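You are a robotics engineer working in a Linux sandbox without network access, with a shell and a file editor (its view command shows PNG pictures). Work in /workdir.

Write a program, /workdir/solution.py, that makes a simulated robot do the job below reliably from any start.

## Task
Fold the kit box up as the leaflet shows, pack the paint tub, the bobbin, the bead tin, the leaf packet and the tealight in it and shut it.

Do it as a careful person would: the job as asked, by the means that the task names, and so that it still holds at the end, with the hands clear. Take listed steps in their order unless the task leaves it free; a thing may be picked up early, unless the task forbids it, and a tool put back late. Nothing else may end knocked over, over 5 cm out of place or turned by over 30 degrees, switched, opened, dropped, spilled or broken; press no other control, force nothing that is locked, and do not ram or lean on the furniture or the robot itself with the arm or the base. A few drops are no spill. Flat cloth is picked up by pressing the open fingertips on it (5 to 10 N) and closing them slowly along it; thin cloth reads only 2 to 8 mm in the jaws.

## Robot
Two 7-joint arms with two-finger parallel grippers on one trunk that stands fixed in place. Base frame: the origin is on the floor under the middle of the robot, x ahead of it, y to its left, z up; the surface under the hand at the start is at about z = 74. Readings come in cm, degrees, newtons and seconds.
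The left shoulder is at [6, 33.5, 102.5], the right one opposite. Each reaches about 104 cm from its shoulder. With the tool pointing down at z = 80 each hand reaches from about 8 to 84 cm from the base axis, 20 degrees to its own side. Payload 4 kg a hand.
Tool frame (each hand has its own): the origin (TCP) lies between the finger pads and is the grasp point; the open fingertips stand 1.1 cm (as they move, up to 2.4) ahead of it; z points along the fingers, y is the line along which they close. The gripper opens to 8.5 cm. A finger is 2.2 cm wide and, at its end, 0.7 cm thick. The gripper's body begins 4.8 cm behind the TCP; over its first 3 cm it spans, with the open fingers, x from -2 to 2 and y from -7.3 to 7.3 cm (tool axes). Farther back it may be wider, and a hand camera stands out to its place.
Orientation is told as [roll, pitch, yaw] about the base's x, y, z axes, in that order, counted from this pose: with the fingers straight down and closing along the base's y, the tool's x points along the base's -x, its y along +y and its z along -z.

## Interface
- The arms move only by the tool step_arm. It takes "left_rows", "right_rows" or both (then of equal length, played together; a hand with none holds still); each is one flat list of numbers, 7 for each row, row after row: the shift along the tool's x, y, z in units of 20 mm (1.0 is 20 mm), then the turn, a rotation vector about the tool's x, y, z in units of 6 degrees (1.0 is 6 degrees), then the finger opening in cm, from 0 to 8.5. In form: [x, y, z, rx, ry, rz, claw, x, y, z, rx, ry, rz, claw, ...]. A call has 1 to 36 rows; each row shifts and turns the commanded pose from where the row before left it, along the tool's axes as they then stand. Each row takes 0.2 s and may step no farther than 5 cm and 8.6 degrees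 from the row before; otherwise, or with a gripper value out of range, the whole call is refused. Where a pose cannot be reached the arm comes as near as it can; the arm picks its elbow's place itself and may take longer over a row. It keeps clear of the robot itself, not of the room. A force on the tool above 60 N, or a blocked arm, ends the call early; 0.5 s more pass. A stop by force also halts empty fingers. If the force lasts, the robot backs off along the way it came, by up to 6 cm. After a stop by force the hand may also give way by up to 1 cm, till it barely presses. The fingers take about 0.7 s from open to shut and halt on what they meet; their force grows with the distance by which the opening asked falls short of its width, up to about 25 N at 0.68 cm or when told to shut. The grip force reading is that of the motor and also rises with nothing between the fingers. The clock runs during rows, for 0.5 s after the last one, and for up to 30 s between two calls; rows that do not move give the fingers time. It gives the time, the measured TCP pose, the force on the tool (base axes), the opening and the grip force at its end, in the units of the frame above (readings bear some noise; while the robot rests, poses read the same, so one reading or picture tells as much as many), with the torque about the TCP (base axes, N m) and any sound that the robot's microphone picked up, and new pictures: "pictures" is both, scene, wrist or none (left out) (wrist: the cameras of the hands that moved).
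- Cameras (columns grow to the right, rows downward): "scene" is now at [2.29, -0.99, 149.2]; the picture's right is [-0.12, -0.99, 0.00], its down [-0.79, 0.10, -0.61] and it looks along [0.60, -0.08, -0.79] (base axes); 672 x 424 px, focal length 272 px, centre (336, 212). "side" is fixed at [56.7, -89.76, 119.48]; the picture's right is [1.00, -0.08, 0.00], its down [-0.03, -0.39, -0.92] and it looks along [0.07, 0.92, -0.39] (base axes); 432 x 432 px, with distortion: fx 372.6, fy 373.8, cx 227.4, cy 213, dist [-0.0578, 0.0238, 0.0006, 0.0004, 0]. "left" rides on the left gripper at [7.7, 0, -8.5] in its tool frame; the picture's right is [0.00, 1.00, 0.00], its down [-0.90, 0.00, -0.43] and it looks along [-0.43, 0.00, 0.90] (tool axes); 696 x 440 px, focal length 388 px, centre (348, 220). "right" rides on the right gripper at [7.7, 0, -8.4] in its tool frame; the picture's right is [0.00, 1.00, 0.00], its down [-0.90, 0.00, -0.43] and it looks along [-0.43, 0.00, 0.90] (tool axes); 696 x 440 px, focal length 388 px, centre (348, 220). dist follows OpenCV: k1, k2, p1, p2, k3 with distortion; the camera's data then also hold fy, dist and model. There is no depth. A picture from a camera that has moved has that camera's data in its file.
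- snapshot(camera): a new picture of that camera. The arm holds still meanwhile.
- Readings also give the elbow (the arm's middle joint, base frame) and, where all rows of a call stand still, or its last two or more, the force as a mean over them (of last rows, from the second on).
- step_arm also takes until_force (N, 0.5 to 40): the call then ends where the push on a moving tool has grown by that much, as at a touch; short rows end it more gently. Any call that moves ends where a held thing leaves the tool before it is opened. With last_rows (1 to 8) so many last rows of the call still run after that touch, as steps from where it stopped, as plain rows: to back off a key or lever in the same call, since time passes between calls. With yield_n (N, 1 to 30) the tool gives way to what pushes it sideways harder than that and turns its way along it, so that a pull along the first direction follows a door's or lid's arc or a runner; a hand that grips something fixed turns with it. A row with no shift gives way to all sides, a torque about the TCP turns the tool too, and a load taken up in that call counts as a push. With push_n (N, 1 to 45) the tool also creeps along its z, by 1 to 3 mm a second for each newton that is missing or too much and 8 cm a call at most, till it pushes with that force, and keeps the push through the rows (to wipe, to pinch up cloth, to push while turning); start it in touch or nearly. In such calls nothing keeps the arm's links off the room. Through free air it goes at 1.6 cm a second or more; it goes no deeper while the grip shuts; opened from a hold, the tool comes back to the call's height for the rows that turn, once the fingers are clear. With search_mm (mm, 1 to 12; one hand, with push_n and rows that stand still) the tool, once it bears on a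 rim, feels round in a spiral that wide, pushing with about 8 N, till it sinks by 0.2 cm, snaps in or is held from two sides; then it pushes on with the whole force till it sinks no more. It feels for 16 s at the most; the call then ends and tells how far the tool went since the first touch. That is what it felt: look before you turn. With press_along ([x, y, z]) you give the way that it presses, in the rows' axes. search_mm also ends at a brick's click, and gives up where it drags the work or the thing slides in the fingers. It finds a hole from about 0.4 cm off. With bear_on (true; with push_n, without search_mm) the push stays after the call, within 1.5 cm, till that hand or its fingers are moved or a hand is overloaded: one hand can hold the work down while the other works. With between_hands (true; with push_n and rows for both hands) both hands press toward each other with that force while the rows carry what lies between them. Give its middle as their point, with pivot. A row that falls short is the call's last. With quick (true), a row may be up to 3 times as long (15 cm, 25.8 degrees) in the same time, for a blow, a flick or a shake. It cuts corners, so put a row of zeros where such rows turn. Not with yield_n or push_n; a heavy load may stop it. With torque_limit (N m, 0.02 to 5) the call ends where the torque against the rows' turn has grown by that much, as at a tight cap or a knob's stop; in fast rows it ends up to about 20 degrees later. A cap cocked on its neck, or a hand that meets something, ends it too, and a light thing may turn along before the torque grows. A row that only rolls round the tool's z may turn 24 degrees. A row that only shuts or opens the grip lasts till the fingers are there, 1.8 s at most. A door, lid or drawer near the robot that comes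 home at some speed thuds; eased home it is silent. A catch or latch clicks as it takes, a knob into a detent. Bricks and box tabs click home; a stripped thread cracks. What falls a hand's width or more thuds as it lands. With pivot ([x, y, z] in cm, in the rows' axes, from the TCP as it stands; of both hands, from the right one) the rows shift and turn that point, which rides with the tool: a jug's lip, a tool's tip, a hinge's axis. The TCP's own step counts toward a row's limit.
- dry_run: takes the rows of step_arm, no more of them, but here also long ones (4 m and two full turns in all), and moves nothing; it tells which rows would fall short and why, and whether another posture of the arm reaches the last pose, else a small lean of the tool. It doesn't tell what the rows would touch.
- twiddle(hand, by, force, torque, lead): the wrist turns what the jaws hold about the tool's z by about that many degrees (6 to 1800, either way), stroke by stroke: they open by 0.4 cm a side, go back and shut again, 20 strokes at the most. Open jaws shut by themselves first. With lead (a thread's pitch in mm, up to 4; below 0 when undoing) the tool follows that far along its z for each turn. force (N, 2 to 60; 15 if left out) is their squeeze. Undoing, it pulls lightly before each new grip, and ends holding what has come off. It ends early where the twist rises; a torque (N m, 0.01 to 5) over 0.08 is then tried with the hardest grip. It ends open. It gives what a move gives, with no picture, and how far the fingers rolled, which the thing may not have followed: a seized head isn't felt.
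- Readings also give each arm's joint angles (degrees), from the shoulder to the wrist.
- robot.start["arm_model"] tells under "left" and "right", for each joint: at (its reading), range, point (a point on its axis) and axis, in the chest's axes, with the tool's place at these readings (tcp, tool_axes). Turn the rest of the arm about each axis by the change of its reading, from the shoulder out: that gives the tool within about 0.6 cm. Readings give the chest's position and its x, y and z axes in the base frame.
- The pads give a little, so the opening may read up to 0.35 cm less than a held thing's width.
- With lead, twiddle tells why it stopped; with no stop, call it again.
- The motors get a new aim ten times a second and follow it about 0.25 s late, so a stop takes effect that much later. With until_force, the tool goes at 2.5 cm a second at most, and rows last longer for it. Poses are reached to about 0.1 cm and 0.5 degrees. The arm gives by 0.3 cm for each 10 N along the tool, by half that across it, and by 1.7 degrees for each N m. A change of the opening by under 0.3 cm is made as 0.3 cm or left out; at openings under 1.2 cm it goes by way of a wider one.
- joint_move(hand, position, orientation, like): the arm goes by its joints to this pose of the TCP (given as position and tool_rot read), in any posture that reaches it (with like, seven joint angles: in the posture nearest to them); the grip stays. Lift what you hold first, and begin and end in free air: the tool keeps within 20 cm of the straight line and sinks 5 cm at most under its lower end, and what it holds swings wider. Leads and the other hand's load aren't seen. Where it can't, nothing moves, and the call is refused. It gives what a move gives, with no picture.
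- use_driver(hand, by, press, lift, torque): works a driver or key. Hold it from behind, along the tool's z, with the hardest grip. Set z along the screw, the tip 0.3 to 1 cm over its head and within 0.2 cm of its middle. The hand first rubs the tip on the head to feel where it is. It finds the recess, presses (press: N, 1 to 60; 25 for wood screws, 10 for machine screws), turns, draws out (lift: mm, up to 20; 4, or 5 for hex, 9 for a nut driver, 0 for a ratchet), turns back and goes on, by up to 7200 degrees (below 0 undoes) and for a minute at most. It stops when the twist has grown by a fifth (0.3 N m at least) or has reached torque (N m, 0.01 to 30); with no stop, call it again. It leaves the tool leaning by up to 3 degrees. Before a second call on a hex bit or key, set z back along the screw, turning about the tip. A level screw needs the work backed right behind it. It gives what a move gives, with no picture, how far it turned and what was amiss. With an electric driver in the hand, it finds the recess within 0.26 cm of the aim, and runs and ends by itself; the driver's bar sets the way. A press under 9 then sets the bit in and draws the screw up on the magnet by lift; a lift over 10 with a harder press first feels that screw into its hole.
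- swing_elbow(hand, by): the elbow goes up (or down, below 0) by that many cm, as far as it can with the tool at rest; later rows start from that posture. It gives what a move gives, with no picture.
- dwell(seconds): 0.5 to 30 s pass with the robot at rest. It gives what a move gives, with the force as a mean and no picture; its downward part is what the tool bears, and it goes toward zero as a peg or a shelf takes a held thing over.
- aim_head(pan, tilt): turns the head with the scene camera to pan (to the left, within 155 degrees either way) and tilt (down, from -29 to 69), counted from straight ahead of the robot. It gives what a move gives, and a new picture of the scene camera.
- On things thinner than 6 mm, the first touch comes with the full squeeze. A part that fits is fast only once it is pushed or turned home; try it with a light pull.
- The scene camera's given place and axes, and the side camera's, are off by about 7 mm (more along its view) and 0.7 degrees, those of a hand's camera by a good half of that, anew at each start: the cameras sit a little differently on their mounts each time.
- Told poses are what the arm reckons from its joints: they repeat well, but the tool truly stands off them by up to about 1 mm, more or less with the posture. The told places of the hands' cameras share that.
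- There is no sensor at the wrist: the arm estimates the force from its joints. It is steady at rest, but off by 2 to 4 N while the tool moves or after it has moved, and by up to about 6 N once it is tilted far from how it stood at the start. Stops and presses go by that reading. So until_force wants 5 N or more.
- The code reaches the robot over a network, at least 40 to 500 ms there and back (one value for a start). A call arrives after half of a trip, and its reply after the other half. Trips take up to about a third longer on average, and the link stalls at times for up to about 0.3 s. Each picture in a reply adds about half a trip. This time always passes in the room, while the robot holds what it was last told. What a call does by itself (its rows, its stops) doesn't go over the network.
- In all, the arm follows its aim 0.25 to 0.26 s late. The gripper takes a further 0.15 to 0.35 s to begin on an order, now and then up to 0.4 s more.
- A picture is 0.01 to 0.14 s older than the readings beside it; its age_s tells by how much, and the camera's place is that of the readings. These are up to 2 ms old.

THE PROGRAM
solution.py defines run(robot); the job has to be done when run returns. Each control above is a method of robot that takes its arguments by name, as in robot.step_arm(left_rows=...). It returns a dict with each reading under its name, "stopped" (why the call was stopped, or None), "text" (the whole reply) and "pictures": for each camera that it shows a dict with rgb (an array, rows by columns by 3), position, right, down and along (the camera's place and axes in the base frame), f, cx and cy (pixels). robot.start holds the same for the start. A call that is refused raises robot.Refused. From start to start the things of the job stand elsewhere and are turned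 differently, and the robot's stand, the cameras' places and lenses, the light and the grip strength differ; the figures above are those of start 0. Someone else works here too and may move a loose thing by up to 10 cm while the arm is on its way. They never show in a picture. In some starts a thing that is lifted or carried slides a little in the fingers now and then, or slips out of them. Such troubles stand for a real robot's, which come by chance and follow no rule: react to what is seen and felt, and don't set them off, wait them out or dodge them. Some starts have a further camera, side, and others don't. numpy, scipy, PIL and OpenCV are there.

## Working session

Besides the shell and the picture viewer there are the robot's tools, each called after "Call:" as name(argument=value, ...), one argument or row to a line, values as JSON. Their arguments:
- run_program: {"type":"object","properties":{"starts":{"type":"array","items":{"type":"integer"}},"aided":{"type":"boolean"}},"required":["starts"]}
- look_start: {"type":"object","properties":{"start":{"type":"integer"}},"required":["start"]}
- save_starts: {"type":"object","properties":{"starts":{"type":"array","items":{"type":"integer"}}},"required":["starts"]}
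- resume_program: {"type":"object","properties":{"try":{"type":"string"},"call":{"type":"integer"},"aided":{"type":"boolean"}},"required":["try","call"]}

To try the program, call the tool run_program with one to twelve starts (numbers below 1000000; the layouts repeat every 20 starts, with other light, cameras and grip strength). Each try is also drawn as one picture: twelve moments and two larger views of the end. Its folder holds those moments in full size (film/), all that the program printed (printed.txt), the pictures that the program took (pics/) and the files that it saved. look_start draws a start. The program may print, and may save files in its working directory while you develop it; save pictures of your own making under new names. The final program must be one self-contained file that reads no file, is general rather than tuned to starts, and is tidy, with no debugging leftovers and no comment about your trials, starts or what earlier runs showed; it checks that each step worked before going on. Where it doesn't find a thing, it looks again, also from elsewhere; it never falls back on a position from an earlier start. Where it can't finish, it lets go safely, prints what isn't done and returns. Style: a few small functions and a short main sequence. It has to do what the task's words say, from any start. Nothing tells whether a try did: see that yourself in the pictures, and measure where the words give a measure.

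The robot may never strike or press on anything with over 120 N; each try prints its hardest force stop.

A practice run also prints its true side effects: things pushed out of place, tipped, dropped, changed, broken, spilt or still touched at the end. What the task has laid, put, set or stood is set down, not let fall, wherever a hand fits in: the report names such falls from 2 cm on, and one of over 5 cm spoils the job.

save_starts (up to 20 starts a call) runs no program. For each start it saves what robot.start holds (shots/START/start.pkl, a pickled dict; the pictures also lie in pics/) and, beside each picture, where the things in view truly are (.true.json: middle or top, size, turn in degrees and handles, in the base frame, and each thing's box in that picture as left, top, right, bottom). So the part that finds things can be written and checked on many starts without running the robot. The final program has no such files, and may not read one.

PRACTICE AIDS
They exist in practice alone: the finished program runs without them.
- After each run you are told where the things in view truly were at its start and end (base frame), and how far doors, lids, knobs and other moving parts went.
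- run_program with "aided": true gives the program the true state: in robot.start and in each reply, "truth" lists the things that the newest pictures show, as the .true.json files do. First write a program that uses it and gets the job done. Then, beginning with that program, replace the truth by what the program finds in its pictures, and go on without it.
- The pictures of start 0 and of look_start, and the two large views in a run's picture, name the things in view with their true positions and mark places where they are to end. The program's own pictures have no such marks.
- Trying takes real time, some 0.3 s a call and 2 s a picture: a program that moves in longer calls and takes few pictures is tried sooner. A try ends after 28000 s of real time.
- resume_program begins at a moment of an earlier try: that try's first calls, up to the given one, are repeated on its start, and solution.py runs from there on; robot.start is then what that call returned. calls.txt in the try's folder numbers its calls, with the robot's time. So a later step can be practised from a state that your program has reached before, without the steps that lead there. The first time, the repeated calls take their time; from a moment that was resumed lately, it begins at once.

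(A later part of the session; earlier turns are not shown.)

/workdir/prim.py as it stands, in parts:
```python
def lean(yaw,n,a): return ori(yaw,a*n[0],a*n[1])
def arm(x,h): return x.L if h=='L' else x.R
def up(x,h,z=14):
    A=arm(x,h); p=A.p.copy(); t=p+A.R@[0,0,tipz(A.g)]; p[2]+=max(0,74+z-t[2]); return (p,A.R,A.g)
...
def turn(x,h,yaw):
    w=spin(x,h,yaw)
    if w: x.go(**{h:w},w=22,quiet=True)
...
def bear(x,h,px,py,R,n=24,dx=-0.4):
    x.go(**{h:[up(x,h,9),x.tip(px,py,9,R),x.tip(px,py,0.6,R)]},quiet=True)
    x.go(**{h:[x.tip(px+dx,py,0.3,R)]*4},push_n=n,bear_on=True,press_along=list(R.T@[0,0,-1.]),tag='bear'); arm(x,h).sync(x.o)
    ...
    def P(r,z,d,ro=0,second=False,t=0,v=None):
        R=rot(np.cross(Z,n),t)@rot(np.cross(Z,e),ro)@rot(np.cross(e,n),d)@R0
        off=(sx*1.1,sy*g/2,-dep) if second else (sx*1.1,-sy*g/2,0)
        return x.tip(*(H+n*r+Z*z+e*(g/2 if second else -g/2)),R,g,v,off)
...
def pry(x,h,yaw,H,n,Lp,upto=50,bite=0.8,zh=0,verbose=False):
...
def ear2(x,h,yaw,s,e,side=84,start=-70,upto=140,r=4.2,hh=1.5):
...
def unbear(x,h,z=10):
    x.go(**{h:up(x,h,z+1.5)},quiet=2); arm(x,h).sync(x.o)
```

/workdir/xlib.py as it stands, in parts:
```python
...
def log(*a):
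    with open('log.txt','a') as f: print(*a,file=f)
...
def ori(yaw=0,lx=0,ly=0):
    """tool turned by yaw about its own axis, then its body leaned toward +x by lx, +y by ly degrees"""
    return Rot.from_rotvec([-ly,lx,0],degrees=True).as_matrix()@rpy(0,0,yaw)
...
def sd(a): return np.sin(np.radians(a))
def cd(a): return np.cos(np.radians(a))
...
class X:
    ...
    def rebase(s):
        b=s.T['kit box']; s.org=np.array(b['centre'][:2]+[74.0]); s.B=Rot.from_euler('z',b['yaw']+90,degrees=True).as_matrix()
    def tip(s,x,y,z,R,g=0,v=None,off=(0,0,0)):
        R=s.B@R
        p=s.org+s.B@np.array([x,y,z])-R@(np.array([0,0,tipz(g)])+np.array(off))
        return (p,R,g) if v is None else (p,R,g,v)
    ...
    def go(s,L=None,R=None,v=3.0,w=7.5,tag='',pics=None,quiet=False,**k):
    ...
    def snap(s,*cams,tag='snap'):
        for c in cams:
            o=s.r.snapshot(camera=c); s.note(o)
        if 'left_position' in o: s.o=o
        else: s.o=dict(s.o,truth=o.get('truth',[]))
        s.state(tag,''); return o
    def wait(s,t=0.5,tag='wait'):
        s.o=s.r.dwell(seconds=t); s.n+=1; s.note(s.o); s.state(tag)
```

```bash
cd /workdir; ls; cat xlib.py; cat prim.py
```

```text
__pycache__
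e1.py
e10.py
e2.py
e3.py
e4.py
e5.py
e6.py
e7.py
e8.py
e9.py
last.sh
lib0.py
mk.sh
ortho.py
pics
prim.py
runs
shots
solution.py
start0
v
xlib.py
import numpy as np, cv2
from scipy.spatial.transform import Rotation as Rot, Slerp
np.set_printoptions(precision=2,suppress=True,linewidth=200)
def log(*a):
    with open('log.txt','a') as f: print(*a,file=f)
R0=np.diag([-1.,1,-1])
def rpy(r=0,p=0,y=0): return Rot.from_euler('xyz',[r,p,y],degrees=True).as_matrix()@R0
def to_rpy(R): return Rot.from_matrix(R@R0).as_euler('xyz',degrees=True)
def ori(yaw=0,lx=0,ly=0):
    """tool turned by yaw about its own axis, then its body leaned toward +x by lx, +y by ly degrees"""
    return Rot.from_rotvec([-ly,lx,0],degrees=True).as_matrix()@rpy(0,0,yaw)
def tipz(w): return 1.1+np.sqrt(5.749**2-(w/2-0.55)**2)-4.4
def sd(a): return np.sin(np.radians(a))
def cd(a): return np.cos(np.radians(a))
SHORT={'left side':'LS','right side':'RS','left front ear':'LFE','right front ear':'RFE','left back ear':'LBE','right back ear':'RBE','front wall':'FW','wall top':'WT','inner wall':'IW','back wall':'BW','lid':'LID','left lid wing':'LW','right lid wing':'RW','lid flap':'FL'}
class Arm:
    def __init__(s,name,o):
        s.n=name; s.sync(o); s.g=o[name+'_grip_width']; s.g=8.5 if s.g>8.3 else (0 if s.g<0.2 else s.g)
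    def sync(s,o):
        s.p=np.array(o[s.n+'_position']); s.R=rpy(*o[s.n+'_tool_rot'])
    def row(s,p,R,g):
        r=list(s.R.T@(p-s.p)/2)+list(Rot.from_matrix(s.R.T@R).as_rotvec(degrees=True)/6)+[g]
        s.p,s.R,s.g=np.array(p),R,g
        return [float(x) for x in r]
    def plan(s,wps,v,w):
        p,R,g=s.p,s.R,s.g; out=[]
        for wp in wps:
            q,Q,h=wp[:3]; vv=wp[3] if len(wp)>3 else v
            rv=Rot.from_matrix(R.T@Q).as_rotvec()
            n=max(1,int(np.ceil(max(np.linalg.norm(q-p)/vv,np.degrees(np.linalg.norm(rv))/w)-1e-6)))
            off=np.array([0,0,tipz(h)]); a=p+R@off; b=q+Q@off
            for i in range(1,n+1):
                Ri=R@Rot.from_rotvec(rv*i/n).as_matrix()
                out.append((a+(b-a)*i/n-Ri@off,Ri,h))
            p,R,g=q,Q,h
        return out
class X:
    def __init__(s,robot,org=None):
        s.r=robot; s.o=robot.start; s.L=Arm('left',s.o); s.R=Arm('right',s.o)
        s.n=0; s.T={}; s.note(s.o)
        s.org=np.array(org if org is not None else s.T['kit box']['centre'][:2]+[74.0]); s.B=np.eye(3)
    def note(s,o):
        for t in o.get('truth',[]) if isinstance(o.get('truth',[]),list) else o['truth']['things']: s.T[t['name']]=t
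    def rebase(s):
        b=s.T['kit box']; s.org=np.array(b['centre'][:2]+[74.0]); s.B=Rot.from_euler('z',b['yaw']+90,degrees=True).as_matrix()
    def tip(s,x,y,z,R,g=0,v=None,off=(0,0,0)):
        R=s.B@R
        p=s.org+s.B@np.array([x,y,z])-R@(np.array([0,0,tipz(g)])+np.array(off))
        return (p,R,g) if v is None else (p,R,g,v)
    def state(s,tag='',hands='lr'):
        o=s.o; t=o.get('truth',[])
        d={SHORT[q['name'][8:]]:q['now'] for q in t if 'now' in q}; old=s.__dict__.setdefault('ang',{})
        ch=[k for k in SHORT.values() if k in d and abs(d[k]-old.get(k,0))>0.9]
        a=' '.join(f"{k}={d[k]:.0f}" for k in ch); old.update({k:d[k] for k in ch})
        f=lambda v,n=2:','.join(f'{c:.{n}f}' for c in v)
        b=''.join(f"box({f(np.array(q['centre'])-s.org,1)}) y{q['yaw']+90:.0f}"+(f" tilt{q['tilt']}" if q['tilt'] else '') for q in t if q['name']=='kit box')
        h=''
        for A in (s.L,s.R):
            if A.n[0] not in hands: continue
            R=rpy(*o[A.n+'_tool_rot']); p=np.array(o[A.n+'_position']); g=o[A.n+'_grip_width']
            e=np.linalg.norm(p-A.p)
            h+=f" {A.n[0].upper()}({f(s.B.T@(p+R@[0,0,tipz(g)]-s.org))})"+(f" e({f(p-A.p,1)})" if e>0.25 else '')+f" F({f(o[A.n+'_contact_force'],1)})"+(f" g{g}" if g>0.01 else '')
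        ex=[l[:200] for l in o['text'].split('\n') if not l.startswith(('t:','left_','right_','chest','head','truth','right joints','left joints','stopped'))]
        log(f"[{tag}] #{s.n}{h} | {a} {b} {(o['stopped'] or '')[:70]} {ex or ''}")
    def go(s,L=None,R=None,v=3.0,w=7.5,tag='',pics=None,quiet=False,**k):
        pl={A:A.plan(wp if isinstance(wp,list) else [wp],v,w) for A,wp in ((s.L,L),(s.R,R)) if wp is not None}
        n=max(len(p) for p in pl.values())
        for i in range(0,n,36):
            rows={A.n+'_rows':sum((A.row(*p[min(j,len(p)-1)]) for j in range(i,min(n,i+36))),[]) for A,p in pl.items()}
            kk=dict(k)
            if pics and i+36>=n: kk['pictures']=pics
            s.o=s.r.step_arm(**rows,**kk); s.n+=1; s.note(s.o)
            if s.o['stopped']: break
        off=max(np.linalg.norm(np.array(s.o[A.n+'_position'])-A.p) for A in pl)
        if not quiet or (quiet!=2 and (off>0.5 or s.o["stopped"])): s.state(tag,''.join(A.n[0] for A in pl))
        if 'out of reach' in s.o['text']:
            if quiet: s.state(tag,''.join(A.n[0] for A in pl))
            raise SystemExit('unreachable '+tag)
        if s.o['stopped']:
            for A in (s.L,s.R): A.sync(s.o)
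        return s.o
    def snap(s,*cams,tag='snap'):
        for c in cams:
            o=s.r.snapshot(camera=c); s.note(o)
        if 'left_position' in o: s.o=o
        else: s.o=dict(s.o,truth=o.get('truth',[]))
        s.state(tag,''); return o
    def wait(s,t=0.5,tag='wait'):
        s.o=s.r.dwell(seconds=t); s.n+=1; s.note(s.o); s.state(tag)
def lean(yaw,n,a): return ori(yaw,a*n[0],a*n[1])
def arm(x,h): return x.L if h=='L' else x.R
def up(x,h,z=14):
    A=arm(x,h); p=A.p.copy(); t=p+A.R@[0,0,tipz(A.g)]; p[2]+=max(0,74+z-t[2]); return (p,A.R,A.g)
def spin(x,h,yaw):
    """turn about the vertical to the given unwrapped yaw"""
    A=arm(x,h); y0=getattr(A,'yaw',0); n=int(abs(yaw-y0)//60)+1
    if yaw==y0: return []
    t=A.p+A.R@[0,0,tipz(A.g)]; A.yaw=yaw; out=[]
    for i in range(1,n+1):
        R=A.R@Rot.from_euler('z',-(yaw-y0)*i/n,degrees=True).as_matrix()
        out.append((A.p,R,A.g))
    return out
def turn(x,h,yaw):
    w=spin(x,h,yaw)
    if w: x.go(**{h:w},w=22,quiet=True)
def hold(x,h,px,py,R):
    x.go(**{h:[up(x,h,9),x.tip(px,py,9,R),x.tip(px,py,1,R),x.tip(px,py,-0.8,R,0,0.4)]},tag='hold')
def lift(x,h,yaw,H,n,Lp,upto=50,g=4,tilt=7,bite=0.55):
    H=np.array(H,float); n=np.array(n,float); R=lean(yaw,n,tilt); off=(0,np.sign(R[:2,1]@n)*g/2,0)
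    P=lambda r,z,v=None:x.tip(*(H+n*r),z,R,g,v,off)
    o=x.go(**{h:[up(x,h,9),P(Lp+0.8,9),P(Lp+0.8,0.6),P(Lp+0.8,-0.35,0.3)]},tag='table')
    z0=o[arm(x,h).n+'_position'][2]-P(0,0)[0][2]; log('z0',round(z0,2))
    x.go(**{h:[P(Lp+0.8,z0),P(Lp+0.1,z0-0.05)]+[P((Lp-bite)*cd(a),z0-0.05+(Lp-0.25)*sd(a)) for a in range(0,upto+1,5)]},v=0.3,tag='lift')
    x.go(**{h:[P(Lp*cd(upto)+1,Lp*sd(upto)),P(Lp+1.5,Lp*sd(upto))]},v=1,tag='let go')
def fold(x,h,yaw,H,n,Lp,upto,tilt=30,back=1.3):
    H=np.array(H,float); n=np.array(n,float); R=lean(yaw,n,tilt); off=(0,-np.sign(R[:2,1]@n)*0.7,0)
    Q=lambda r,z,v=None:x.tip(*(H+n*r),z,R,0,v,off); k=90-tilt
    def C(a):
        if a<k: return Q(Lp*cd(a)-back*cd(k),max(0.7,0.125+Lp*sd(a)-back*sd(k)))
        return Q((Lp-back)*cd(a),0.125+(Lp-back)*sd(a))
    x.go(**{h:[Q(Lp+2,5),Q(Lp+2,5),Q(Lp+1,0.8)]},v=1.5,quiet=True)
    x.go(**{h:[C(a) for a in np.linspace(20,upto,23)]+[C(upto)]*3},v=0.5,tag='fold')
    x.go(**{h:[C(a) for a in np.linspace(upto,70,7)]+[Q(Lp*0.7+1,Lp+2)]},v=1,tag='release')
def ear(x,h,yaw,s,e,side=72,upto=140,r=4.2,hh=1.3):
    a=np.array([0,s*cd(side),sd(side)]); m=np.array([0,-s*sd(side),cd(side)]); H=np.array([e*6.85,s*9.65,0.125]); ex=np.array([e,0,0])
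    R=ori(yaw,0,s*(90-side))
    def C(f,d=0,v=None):
        nn=np.array(ex*sd(f)-m*cd(f)); w=0.125+1.1*abs(nn@R[:,0])+0.8*abs(nn@R[:,1])
        return x.tip(*(H+a*(hh+d)+r*(ex*cd(f)+m*sd(f))+nn*w),R,0,v)
    x.go(**{h:[up(x,h,8),C(-20,6),C(-20,0.5)]},quiet=True)
    x.go(**{h:[C(f) for f in np.linspace(-5,upto,16)]},v=1,tag='ear')
    x.go(**{h:[C(f) for f in np.linspace(upto,70,6)]+[C(65,6)]},v=2,tag='release')
def bear(x,h,px,py,R,n=24,dx=-0.4):
    x.go(**{h:[up(x,h,9),x.tip(px,py,9,R),x.tip(px,py,0.6,R)]},quiet=True)
    x.go(**{h:[x.tip(px+dx,py,0.3,R)]*4},push_n=n,bear_on=True,press_along=list(R.T@[0,0,-1.]),tag='bear'); arm(x,h).sync(x.o)
def rot(axis,deg): return Rot.from_rotvec(np.array(axis,float)*deg,degrees=True).as_matrix()
def walk(x,h,yaw,H,n,Lp,sig,upto=50,bite=0.7,g=4,rise=1.4,dl=6,out=0,verbose=False):
    """tool y along the hinge; sig: +1 -> the body rolls toward e=z x n (finger 2 is on that side)"""
    A=arm(x,h); H=np.array([*H,0.]); n=np.array([*n,0.]); Z=np.array([0,0,1.]); e=np.cross(Z,n)*sig; R0=ori(yaw)
    sx=-np.sign(R0[:,0]@n); sy=np.sign(R0[:,1]@e); rho=np.degrees(np.arcsin((rise-0.15)/(g+0.7))); dep=g*np.tan(np.radians(rho))
    def P(r,z,d,ro=0,second=False,t=0,v=None):
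        R=rot(np.cross(Z,n),t)@rot(np.cross(Z,e),ro)@rot(np.cross(e,n),d)@R0
        off=(sx*1.1,sy*g/2,-dep) if second else (sx*1.1,-sy*g/2,0)
        return x.tip(*(H+n*r+Z*z+e*(g/2 if second else -g/2)),R,g,v,off)
    x.go(**{h:[up(x,h,9),P(Lp+1,9,dl),P(Lp+1,0.5,dl)]},quiet=True)
    x.go(**{h:P(Lp+1,-0.5,dl,v=0.2)},until_force=5,quiet=2); pos=lambda:np.array(x.o[A.n+'_position'])
    z0=pos()[2]-P(0,0,dl)[0][2]
    x.go(**{h:[P(Lp+1,z0,dl),P(Lp-1.5,z0,dl,v=0.2)]},until_force=5,quiet=2)
    r0=Lp+(pos()-P(Lp,0,dl)[0])@(x.B@n); log(f'z0={z0:.2f} r0={r0:.2f}')
    C=lambda a,*k,**kk:P((r0-bite)*cd(a),z0+(r0-bite*0.7)*sd(a),*k,**kk); a0=np.degrees(np.arcsin(rise/Lp))
    x.go(**{h:[C(0,dl)]*2+[C(a0*q,dl,rho*max(0,1.25*q-0.25)) for q in np.linspace(0,1,6)[1:]]},v=0.5,tag='lift',quiet=not verbose and 2)
    x.go(**{h:[C(a0,dl/2,rho),C(a0,0,rho),C(a0,-dl/2,rho,True)]},tag='yaw',quiet=not verbose and 2)
    aa=np.linspace(a0,upto,13)[1:]; w=[C(a,np.interp(a,[a0,(a0+upto)/2,upto],[-dl/2,-dl/2,0]),np.interp(a,[a0,(a0+upto)/2],[rho,0]),True,np.interp(a,[a0,upto],[0,out])) for a in aa]
    for i in (range(0,12,3) if verbose else [0]): x.go(**{h:w[i:i+3] if verbose else w},v=1,tag='arc')
    x.go(**{h:[P(r0+1,r0*sd(upto),0,0,True),P(r0+1.5,r0*sd(upto),0,0,True)]},v=1.5,tag='off')
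def pry(x,h,yaw,H,n,Lp,upto=50,bite=0.8,zh=0,verbose=False):
    A=arm(x,h); H=np.array([*H,0.]); n=np.array([*n,0.]); Z=np.array([0,0,1.]); R=ori(yaw); off=(-round(R[:,0]@n)*1.1,-round(R[:,1]@n)*0.7,0)
    P=lambda r,z,v=None:x.tip(*(H+n*r+Z*z),R,0,v,off); pos=lambda:np.array(x.o[A.n+'_position'])
    x.go(**{h:[up(x,h,8),P(Lp+1,8),P(Lp+1,0.5)]},quiet=True)
    x.go(**{h:P(Lp+1,-0.5,0.2)},until_force=5,quiet=2); z0=pos()[2]-P(0,0)[0][2]
    x.go(**{h:[P(Lp+1,z0),P(Lp-1.5,z0,0.2)]},until_force=5,quiet=2)
    r0=Lp+(pos()-P(Lp,0)[0])@(x.B@n); log(f'z0={z0:.2f} r0={r0:.2f}')
    C=lambda a:P(r0-Lp+(Lp-bite)*cd(a),z0+(Lp-bite)*sd(a)+zh*min(1,a/20))
    w=[C(0)]+[C(a) for a in np.linspace(0,upto,15)]
    for i in (range(0,16,4) if verbose else [0]): x.go(**{h:w[i:i+4] if verbose else w},v=0.5,tag='pry')
    x.go(**{h:[P(Lp*cd(upto)+1,Lp*sd(upto)+zh+1),P(Lp+1.5,Lp*sd(upto))]},v=1.5,tag='off')
def chain(fw,psi,r):
    c=np.array([-7.15,0.125])+4.85*np.array([-cd(fw),sd(fw)])
    wt=max(min(psi*0.75,90),psi-90)
    c=c+0.75*np.array([-cd(fw+wt),sd(fw+wt)]); a=fw+psi
    return c+r*np.array([-cd(a),sd(a)])+0.125*np.array([-sd(a),-cd(a)])
def fold2(x,h,yaw,H,n,Lp,upto,back=0.95,deep=1.0,verbose=False,tilt=30,dwell=0):
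    H=np.array(H,float); n=np.array(n,float)
    def Q(r,z,t=tilt,v=None):
        R=lean(yaw,n,t); return x.tip(*(H+n*r),z,R,0,v,(0,-np.sign(R[:2,1]@n)*0.7,0))
    k=90-tilt; r=Lp-back
    def C(a,d=0):
        if a<k: return Q((Lp-0.2)*cd(a)-back*cd(k),max(0.75,0.125+(Lp-0.2)*sd(a)-back*sd(k)))
        return Q(r*cd(a)+0.125*sd(a),0.125+r*sd(a)-0.125*cd(a)-d,min(tilt,180-a))
    x.go(**{h:[Q(Lp+2,5),Q(Lp+2,5),Q(Lp+1,0.8)]},v=1.5,quiet=True)
    x.go(**{h:[C(a) for a in np.linspace(15,135,21)]},v=0.5,tag='fold')
    w=[C(a,deep*(a-135)/(upto-135)) for a in np.linspace(135,upto,9)[1:]]
    for i in (range(0,8,2) if verbose else [0]): x.go(**{h:w[i:i+2] if verbose else w},v=0.5,tag='over')
    if dwell: x.wait(dwell)
    x.go(**{h:[C(a) for a in np.linspace(upto,80,8)]+[Q(Lp*0.5+1,Lp+2)]},v=1,tag='release')
def ear2(x,h,yaw,s,e,side=84,start=-70,upto=140,r=4.2,hh=1.5):
    a=np.array([0,s*cd(side),sd(side)]); m=np.array([0,-s*sd(side),cd(side)]); H=np.array([e*6.85,s*9.65,0.125]); ex=np.array([e,0,0])
    R=ori(yaw,0,s*10)
    def C(f,d=0,v=None):
        nn=np.array(ex*sd(f)-m*cd(f)); w=0.125+1.1*abs(nn@R[:,0])+0.8*abs(nn@R[:,1])
        return x.tip(*(H+a*(hh+d)+r*(ex*cd(f)+m*sd(f))+nn*w),R,0,v)
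    x.go(**{h:[up(x,h,8),C(start,6),C(start,0.5)]},quiet=True)
    x.go(**{h:[C(f) for f in np.linspace(start,upto,22)]},v=1,tag='ear')
    x.go(**{h:[C(f) for f in np.linspace(upto,70,6)]+[C(65,6)]},v=2,tag='release')
def unbear(x,h,z=10):
    x.go(**{h:up(x,h,z+1.5)},quiet=2); arm(x,h).sync(x.o)
```

```bash
cd /workdir; cat e10.py; echo ------; cat e9.py; echo ------; cat e8.py; cat mk.sh last.sh lib0.py; ls runs
```

```text
def run(robot):
    x=X(robot); T=x.tip
    x.go(L=T(0,8,12,ori(0,0,25)),R=T(0,-18,12,ori()),quiet=True,pics='both')
    bear(x,'L',0,6,ori(0,0,25)); x.rebase()
    pry(x,'R',0,(0,-9.65),(0,-1),4.85); x.rebase(); fold2(x,'R',0,(0,-9.65),(0,-1),4.85,170,deep=1.2,dwell=2)
    x.go(R=T(0,-14,14,ori()),pics='wrist',tag='look'); x.wait(8)
    unbear(x,'L'); x.go(L=T(0,15,9,ori(0,0,7)),quiet=True); turn(x,'R',-270)
    bear(x,'R',0,-5,ori(-270,0,-20)); x.rebase()
    pry(x,'L',0,(0,9.65),(0,1),4.85); x.rebase(); fold2(x,'L',0,(0,9.65),(0,1),4.85,170,deep=1.2,dwell=6); x.wait(8)
    x.rebase()
    ear2(x,'L',0,1,-1,88); ear2(x,'L',0,1,1,88)
    unbear(x,'R'); x.go(R=T(0,-14,12,ori(-270)),L=T(0,10,14,ori()),quiet=True); turn(x,'R',0); turn(x,'L',270)
    bear(x,'L',0,5,ori(270,0,20)); x.rebase()
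    ear2(x,'R',0,-1,-1,88); ear2(x,'R',0,-1,1,88)
    unbear(x,'L'); x.go(R=up(x,'R',20),L=up(x,'L',20),pics='both'); x.snap('side')
------
def run(robot):
    x=X(robot); T=x.tip; x.rebase(); Y=1
    x.go(R=T(2,-10,20,ori(0,0,-20)),L=T(-10,10,20,ori()),quiet=True)
    turn(x,'R',-180)
    bear(x,'R',2,-3.5,ori(-180,10,-22)); x.rebase()
    pry(x,'L',0,(-12,1),(-1,0),5.4,50,zh=0.5)
    if x.T['kit box wall top']['now']<5: return
    x.rebase()
    def P(X_,z,v=None,t=0):
        R=ori(0,-t); return x.tip(X_,Y,z,R,0,v,(-1.1,0,0))
    x.go(L=[P(-18.5,3),P(-18.5,0.3),P(-16.7,0.3,0.5)],quiet=2)
    def E(fw,psi,d=1.2):
        e=chain(fw,psi,4.65); return P(e[0]+0.4,e[1]-d)
    x.go(L=[E(2,20),E(5,27),E(9,33),E(14,38),E(20,40)]+[E(a,40,np.interp(a,[35,55],[1.2,1.6])) for a in range(25,61,5)]+[P(*chain(a,40,2.9)) for a in range(65,96,5)],v=1,tag='up90')
    for p in range(60,166,15):
        x.go(L=[P(*chain(92,q,2.9)) for q in (p-10,p-5,p)],v=0.5,tag=f'roll{p}',pics='wrist' if p in(90,135) else None)
    x.snap('side','left')
------
def roll_pose(x,psi,yaw,r=3.3):
    lam=np.interp(psi,[60,150],[30,0]); R=lean(yaw,(-1,0),lam); sg=np.sign(R[0,1])
    c2=np.array([-7.15,4.975])+0.75*np.array([sd(psi/2),cd(psi/2)])
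    c=c2+r*np.array([sd(psi),cd(psi)])+0.475*np.array([-cd(psi),sd(psi)])
    ey=np.array([cd(lam),sd(lam)]); ez=np.array([sd(lam),-cd(lam)])
    tip=c-0.35*ey+0.35*ez
    g=(tip[0]+7.275+np.interp(psi,[75,120],[0.6,0]))/cd(lam)
    g=float(np.interp(psi,[0,50],[0,4.3])) if psi<75 else float(g)
    return x.tip(tip[0],1,tip[1],R,g,None,(0,sg*g/2,0))
def run(robot):
    x=X(robot); T=x.tip; x.rebase()
    x.go(R=T(2,-10,20,ori(0,0,-20)),L=T(-10,10,20,ori()),quiet=True)
    turn(x,'R',-180); turn(x,'L',270)
    hold(x,'R',3.5,-3,ori(-180,8,-25)); x.rebase()
    lift(x,'L',270,(-7.15,1),(-1,0),10.25,upto=35,bite=0.45)
    H=np.array([-7.15,1]); n=np.array([-1,0]); Lp=10.4; back=1.4; k=60
    R=lean(270,n,30); off=(0,-np.sign(R[:2,1]@n)*0.7,0)
    Q=lambda r,z,v=None:x.tip(*(H+n*r),z,R,0,v,off)
    def C(a):
        if a<k: return Q(Lp*cd(a)-back*cd(k),max(0.7,0.125+Lp*sd(a)-back*sd(k)))
        return Q((Lp-back)*cd(a),0.125+(Lp-back)*sd(a))
    x.go(L=[Q(Lp+2,5),Q(Lp+2,5),Q(Lp+1,0.8)],v=1.5,quiet=True)
    x.go(L=[C(a) for a in np.arange(10,61,5)],v=1,tag='up60')
    x.go(L=[C(a) for a in np.arange(60,91,5)],v=1,tag='up90')
    for p in range(15,181,15):
        x.go(L=[roll_pose(x,q,270) for q in (p-10,p-5,p)],v=0.4,tag=f'roll{p}',pics='scene' if p==90 else None)
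    x.go(L=[(x.L.p,x.L.R,0)]*3,tag='pinch')
    x.go(L=[(x.L.p,x.L.R,3)]*3,tag='open')
    x.go(L=up(x,'L',15),pics='both'); x.snap('right','side')
#!/bin/bash
cat xlib.py "$@" > solution.py; python3 -m py_compile solution.py
#!/bin/bash
# montage of the last try's pictures after the start ones: last.sh [dir] [max]
d=${1:-$(ls -d runs/* | tail -1)}
python3 - "$d" "${2:-6}" <<'PY'
import sys,glob
from PIL import Image
fs=sorted(f for f in glob.glob(sys.argv[1]+'/pics/*.png') if '/000_' not in f)[-int(sys.argv[2]):]
W=Image.new('RGB',(696*2,440*((len(fs)+1)//2)))
for i,f in enumerate(fs): W.paste(Image.open(f),((i%2)*696,(i//2)*440))
W.save('v/a.png'); print([f.split('/')[-1] for f in fs])
PY
import numpy as np, cv2
from scipy.spatial.transform import Rotation as Rot, Slerp
R0=np.diag([-1.,1,-1])
def rpy(r=0,p=0,y=0): return Rot.from_euler('xyz',[r,p,y],degrees=True).as_matrix()@R0
def to_rpy(R): return Rot.from_matrix(R@R0).as_euler('xyz',degrees=True)
def ray(c,u,v):
    return np.array(c['along'])+np.array(c['right'])*(u-c['cx'])/c['f']+np.array(c['down'])*(v-c['cy'])/c['f']
def on_z(c,u,v,z):
    d=ray(c,u,v); p=np.array(c['position']); return p+d*(z-p[2])/d[2]
def proj(c,P):
    d=np.asarray(P,float)-np.array(c['position']); w=d@np.array(c['along'])
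    return np.stack([c['cx']+c['f']*(d@np.array(c['right']))/w,c['cy']+c['f']*(d@np.array(c['down']))/w],-1)
002_start12
003_start9
004_start9
005_start9
006_start9
007_start9
008_start9
009_start9
010_start9
011_start9
012_start9
013_start9
014_start9
015_start9
016_start9
017_start9
018_start9
019_start9
020_start9
021_start9
022_start9
023_start9
024_start9
025_start9
026_start9
027_start9
```

View /workdir/start0/pics/000_scene.png

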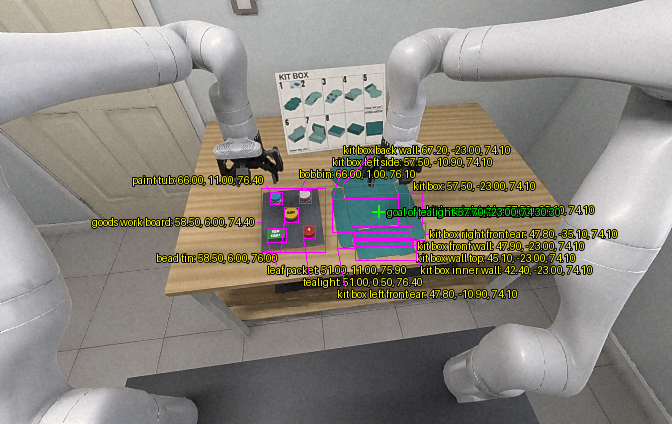

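```bash
cd /workdir; cat runs/027_start9/log.txt | cut -c1-220; ls runs/027_start9 runs/027_start9/film v; ls shots/9 shots/9/pics
```

```text
[bear] #3 L(-0.08,6.04,0.10) e(0.3,0.1,-0.2) F(-3.4,5.3,21.8) |  box(0.0,0.0,0.1) y0  
z0=-0.03 r0=5.65
[pry] #7 R(0.00,-13.70,3.07) F(1.2,-1.3,-0.5) | RS=1 box(0.0,0.0,0.1) y0  
[off] #8 R(0.07,-16.73,3.68) F(0.4,-0.4,-0.3) |  box(0.0,0.0,0.1) y0  
[fold] #10 R(0.10,-7.60,2.63) F(0.6,-0.4,-1.1) | RS=-0 box(0.1,-0.1,0.1) y0  
[over] #11 R(0.07,-6.64,0.25) e(0.1,-0.1,0.7) F(-1.7,-3.7,10.0) |  box(0.1,-0.1,0.1) y0  
[wait] #12 L(-0.05,5.96,0.12) F(-3.0,4.2,23.0) R(0.08,-6.64,0.25) e(0.1,-0.1,0.7) F(-1.4,-3.9,10.1) |  box(0.1,-0.1,0.1) y0  
[release] #13 R(0.07,-13.70,6.53) F(1.4,-0.8,-1.8) |  box(0.1,-0.1,0.1) y0  
[look] #14 R(0.06,-14.10,13.98) F(1.7,0.0,-2.2) |  box(0.1,-0.1,0.1) y0  
[wait] #15 L(-0.02,5.92,0.12) F(-2.6,3.8,22.8) R(0.05,-14.10,13.99) F(1.6,0.0,-2.0) |  box(0.1,-0.1,0.1) y0  
[bear] #20 R(0.10,-5.08,0.60) e(0.5,-0.1,0.3) F(0.5,-1.3,25.1) |  box(0.0,-0.1,0.1) y0  
z0=-0.16 r0=4.85
[pry] #24 L(0.10,13.68,3.13) e(0.1,0.7,0.2) F(-1.9,10.5,4.9) | LS=43 box(0.1,0.0,0.1) y0  
[off] #25 L(-0.02,16.72,3.75) F(-2.1,-1.3,0.6) | LS=17 box(0.1,0.0,0.1) y0  
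[fold] #27 L(0.09,7.55,2.88) e(0.1,-0.0,0.3) F(0.1,2.1,2.0) | LS=129 box(0.0,-0.1,0.1) y0  
[over] #28 L(0.08,6.49,1.52) e(0.1,0.0,1.9) F(-5.1,5.9,21.2) | LS=156 LFE=-56 LBE=-56 box(0.0,-0.1,0.1) y0  
[wait] #29 L(0.11,6.31,1.20) e(0.1,-0.2,1.6) F(-4.3,5.2,20.6) R(0.01,-5.05,0.61) F(0.8,-2.8,24.5) | LS=161 LFE=-79 LBE=-79 box(0.0,-0.1,0.1) y0  
[release] #30 L(-0.02,13.74,6.57) F(0.9,-0.9,-0.1) | LS=95 LFE=-44 LBE=-44 box(0.0,-0.1,0.1) y0  
[wait] #31 L(-0.03,13.73,6.50) F(0.8,-1.1,-0.2) R(0.02,-5.05,0.61) F(0.3,-2.2,25.3) |  box(0.0,-0.1,0.1) y0  
[ear] #33 L(-5.37,6.48,1.68) e(-0.8,0.6,-0.1) F(-10.6,11.4,4.9) | LS=99 LFE=24 RBE=1 FW=-2 WT=2 IW=1 box(3.6,-4.1,0.2) y-9 tilt1  
[release] #34 L(-9.90,6.76,7.78) F(0.2,-0.4,-0.6) | LS=94 LFE=5 FW=0 WT=0 box(3.1,-4.1,0.1) y-6  
[ear] #36 L(4.55,6.00,1.80) F(0.1,-1.4,0.1) | LS=105 box(3.1,-4.1,0.1) y-6  
[release] #37 L(9.94,6.77,7.75) F(0.4,-0.3,-0.4) | LS=95 box(3.1,-4.0,0.1) y-6  
[bear] #43 L(-0.12,5.06,0.26) e(0.3,0.1,-0.0) F(-4.9,6.3,24.0) | LFE=-3 box(3.3,-5.9,0.2) y-3  
[ear] #45 R(-4.61,-5.89,1.84) F(1.2,0.3,0.2) |  box(0.0,0.0,0.2) y-3  
[release] #46 R(-9.97,-6.79,7.80) F(0.9,0.1,-1.0) |  box(0.0,0.0,0.2) y-3  
[ear] #48 R(4.51,-5.98,1.79) F(1.4,0.5,-1.4) |  box(0.0,0.0,0.2) y-3  
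[release] #49 R(9.92,-6.74,7.72) F(1.5,-1.2,-0.2) |  box(0.0,0.0,0.2) y-3  
[] #51 L(-4.16,10.73,20.06) F(-1.1,-1.0,0.2) R(9.97,-6.73,20.04) F(0.3,1.6,-0.5) |  box(0.0,0.0,0.2) y-3  
[snap] #51 |  box(0.0,0.0,0.2) y-3  
runs/027_start9:
calls.txt
film
film.png
log.txt
pics
printed.txt
solution.py

runs/027_start9/film:
00_0s.png
01_10s.png
02_28s.png
03_38s.png
04_56s.png
05_71s.png
06_80s.png
07_102s.png
08_120s.png
09_137s.png
10_159s.png
11_167s.png

v:
a.png
o010.png
o012.png
o013.png
scenes0.png
scenes1.png
shots/9:
pics
start.pkl

shots/9/pics:
000_left.json
000_left.png
000_left.true.json
000_right.json
000_right.png
000_right.true.json
000_scene.json
000_scene.png
000_scene.true.json
000_side.json
000_side.png
000_side.true.json
```

```bash
cd /workdir; cat >> prim.py <<'EOF'
def fold3(x,h,yaw,H,n,Lp,upto,back=0.75,tilt=33,hold=6,first=132):
    A=arm(x,h); H=np.array([*H,0.]); n=np.array([*n,0.]); Z=np.array([0,0,1.]); R=lean(yaw,n,tilt); off=(0,-np.sign(R[:,1]@n)*0.7,0)
    Q=lambda r,z,v=None:x.tip(*(H+n*r+Z*z),R,0,v,off); k=90-tilt; r=Lp-back
    def C(a):
        if a<k: return Q((Lp-0.1)*cd(a)-back*cd(k),max(0.85,0.125+(Lp-0.1)*sd(a)-back*sd(k)))
        return Q(r*cd(a)+0.125*sd(a),0.125+r*sd(a)-0.125*cd(a))
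    def seen():
        d=x.B.T@(np.array(x.o[A.n+'_position'])-Q(0,0.125)[0]); u,w=d@n,d[2]
        return np.degrees(np.arctan2(w,u)+np.arcsin(0.125/np.hypot(u,w))),np.hypot(u,w)
    x.go(**{h:[Q(Lp+2,5),Q(Lp+2,5),Q(Lp+1,0.9)]},v=1.5,quiet=True)
    x.go(**{h:[C(a) for a in np.linspace(15,first,21)]},v=0.5,tag='fold'); log('seen %.1f r %.2f'%seen())
    err=np.zeros(3); t0=None
    for i in range(7):
        aim=min(upto,first+(i+1)*(upto-first)/2); p=C(aim)
        x.go(**{h:[(p[0]+err,p[1],0)]*2},v=0.3,tag='over'); log('seen %.1f r %.2f'%seen())
        err=A.p-np.array(x.o[A.n+'_position'])
        if aim==upto and seen()[0]>upto-0.7: break
    x.wait(hold); log('seen %.1f r %.2f'%seen())
    x.go(**{h:[C(a) for a in np.linspace(upto,80,8)]+[Q(Lp*0.5+1,Lp+2)]},v=1,tag='release')
EOF
python3 - <<'EOF'
import re
s=open('/workdir/prim.py').read()
s=s.replace("x.go(**{h:[P(Lp+1,z0),P(Lp-1.5,z0,0.2)]},until_force=5,quiet=2)\n    r0=Lp+(pos()-P(Lp,0)[0])@(x.B@n)","x.go(**{h:[P(Lp+1,z0+0.05)]*2},quiet=2); x.go(**{h:[P(Lp-1.5,z0+0.05,0.2)]},until_force=5,quiet=2)\n    r0=Lp+(pos()-P(Lp,0)[0])@(x.B@n)")
open('/workdir/prim.py','w').write(s)
EOF
cat > e11.py <<'EOF'
def run(robot):
    x=X(robot); T=x.tip
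    x.go(L=T(0,8,12,ori(0,0,25)),R=T(0,-18,12,ori()),quiet=True,pics='both')
    bear(x,'L',0,6,ori(0,0,25)); x.rebase()
    pry(x,'R',0,(0,-9.65),(0,-1),4.85); x.rebase(); fold3(x,'R',0,(0,-9.65),(0,-1),4.85,148)
    x.go(R=T(0,-14,14,ori()),pics='wrist',tag='look')
    unbear(x,'L'); x.go(L=T(0,15,9,ori(0,0,7)),quiet=True); turn(x,'R',-270)
    bear(x,'R',0,-5,ori(-270,0,-20)); x.rebase()
    pry(x,'L',0,(0,9.65),(0,1),4.85); x.rebase(); fold3(x,'L',0,(0,9.65),(0,1),4.85,148); x.wait(5)
    x.rebase()
    ear2(x,'L',0,1,-1,86,-50); ear2(x,'L',0,1,1,86,-50)
    unbear(x,'R'); x.go(R=T(0,-14,12,ori(-270)),L=T(0,10,14,ori()),quiet=True); turn(x,'R',0); turn(x,'L',270)
    bear(x,'L',0,5,ori(270,0,20)); x.rebase()
    ear2(x,'R',0,-1,-1,86,-50); ear2(x,'R',0,-1,1,86,-50)
    unbear(x,'L'); x.go(R=up(x,'R',20),L=up(x,'L',20),pics='both'); x.snap('side')
EOF
./mk.sh prim.py e11.py
```

```text
(no output)
```

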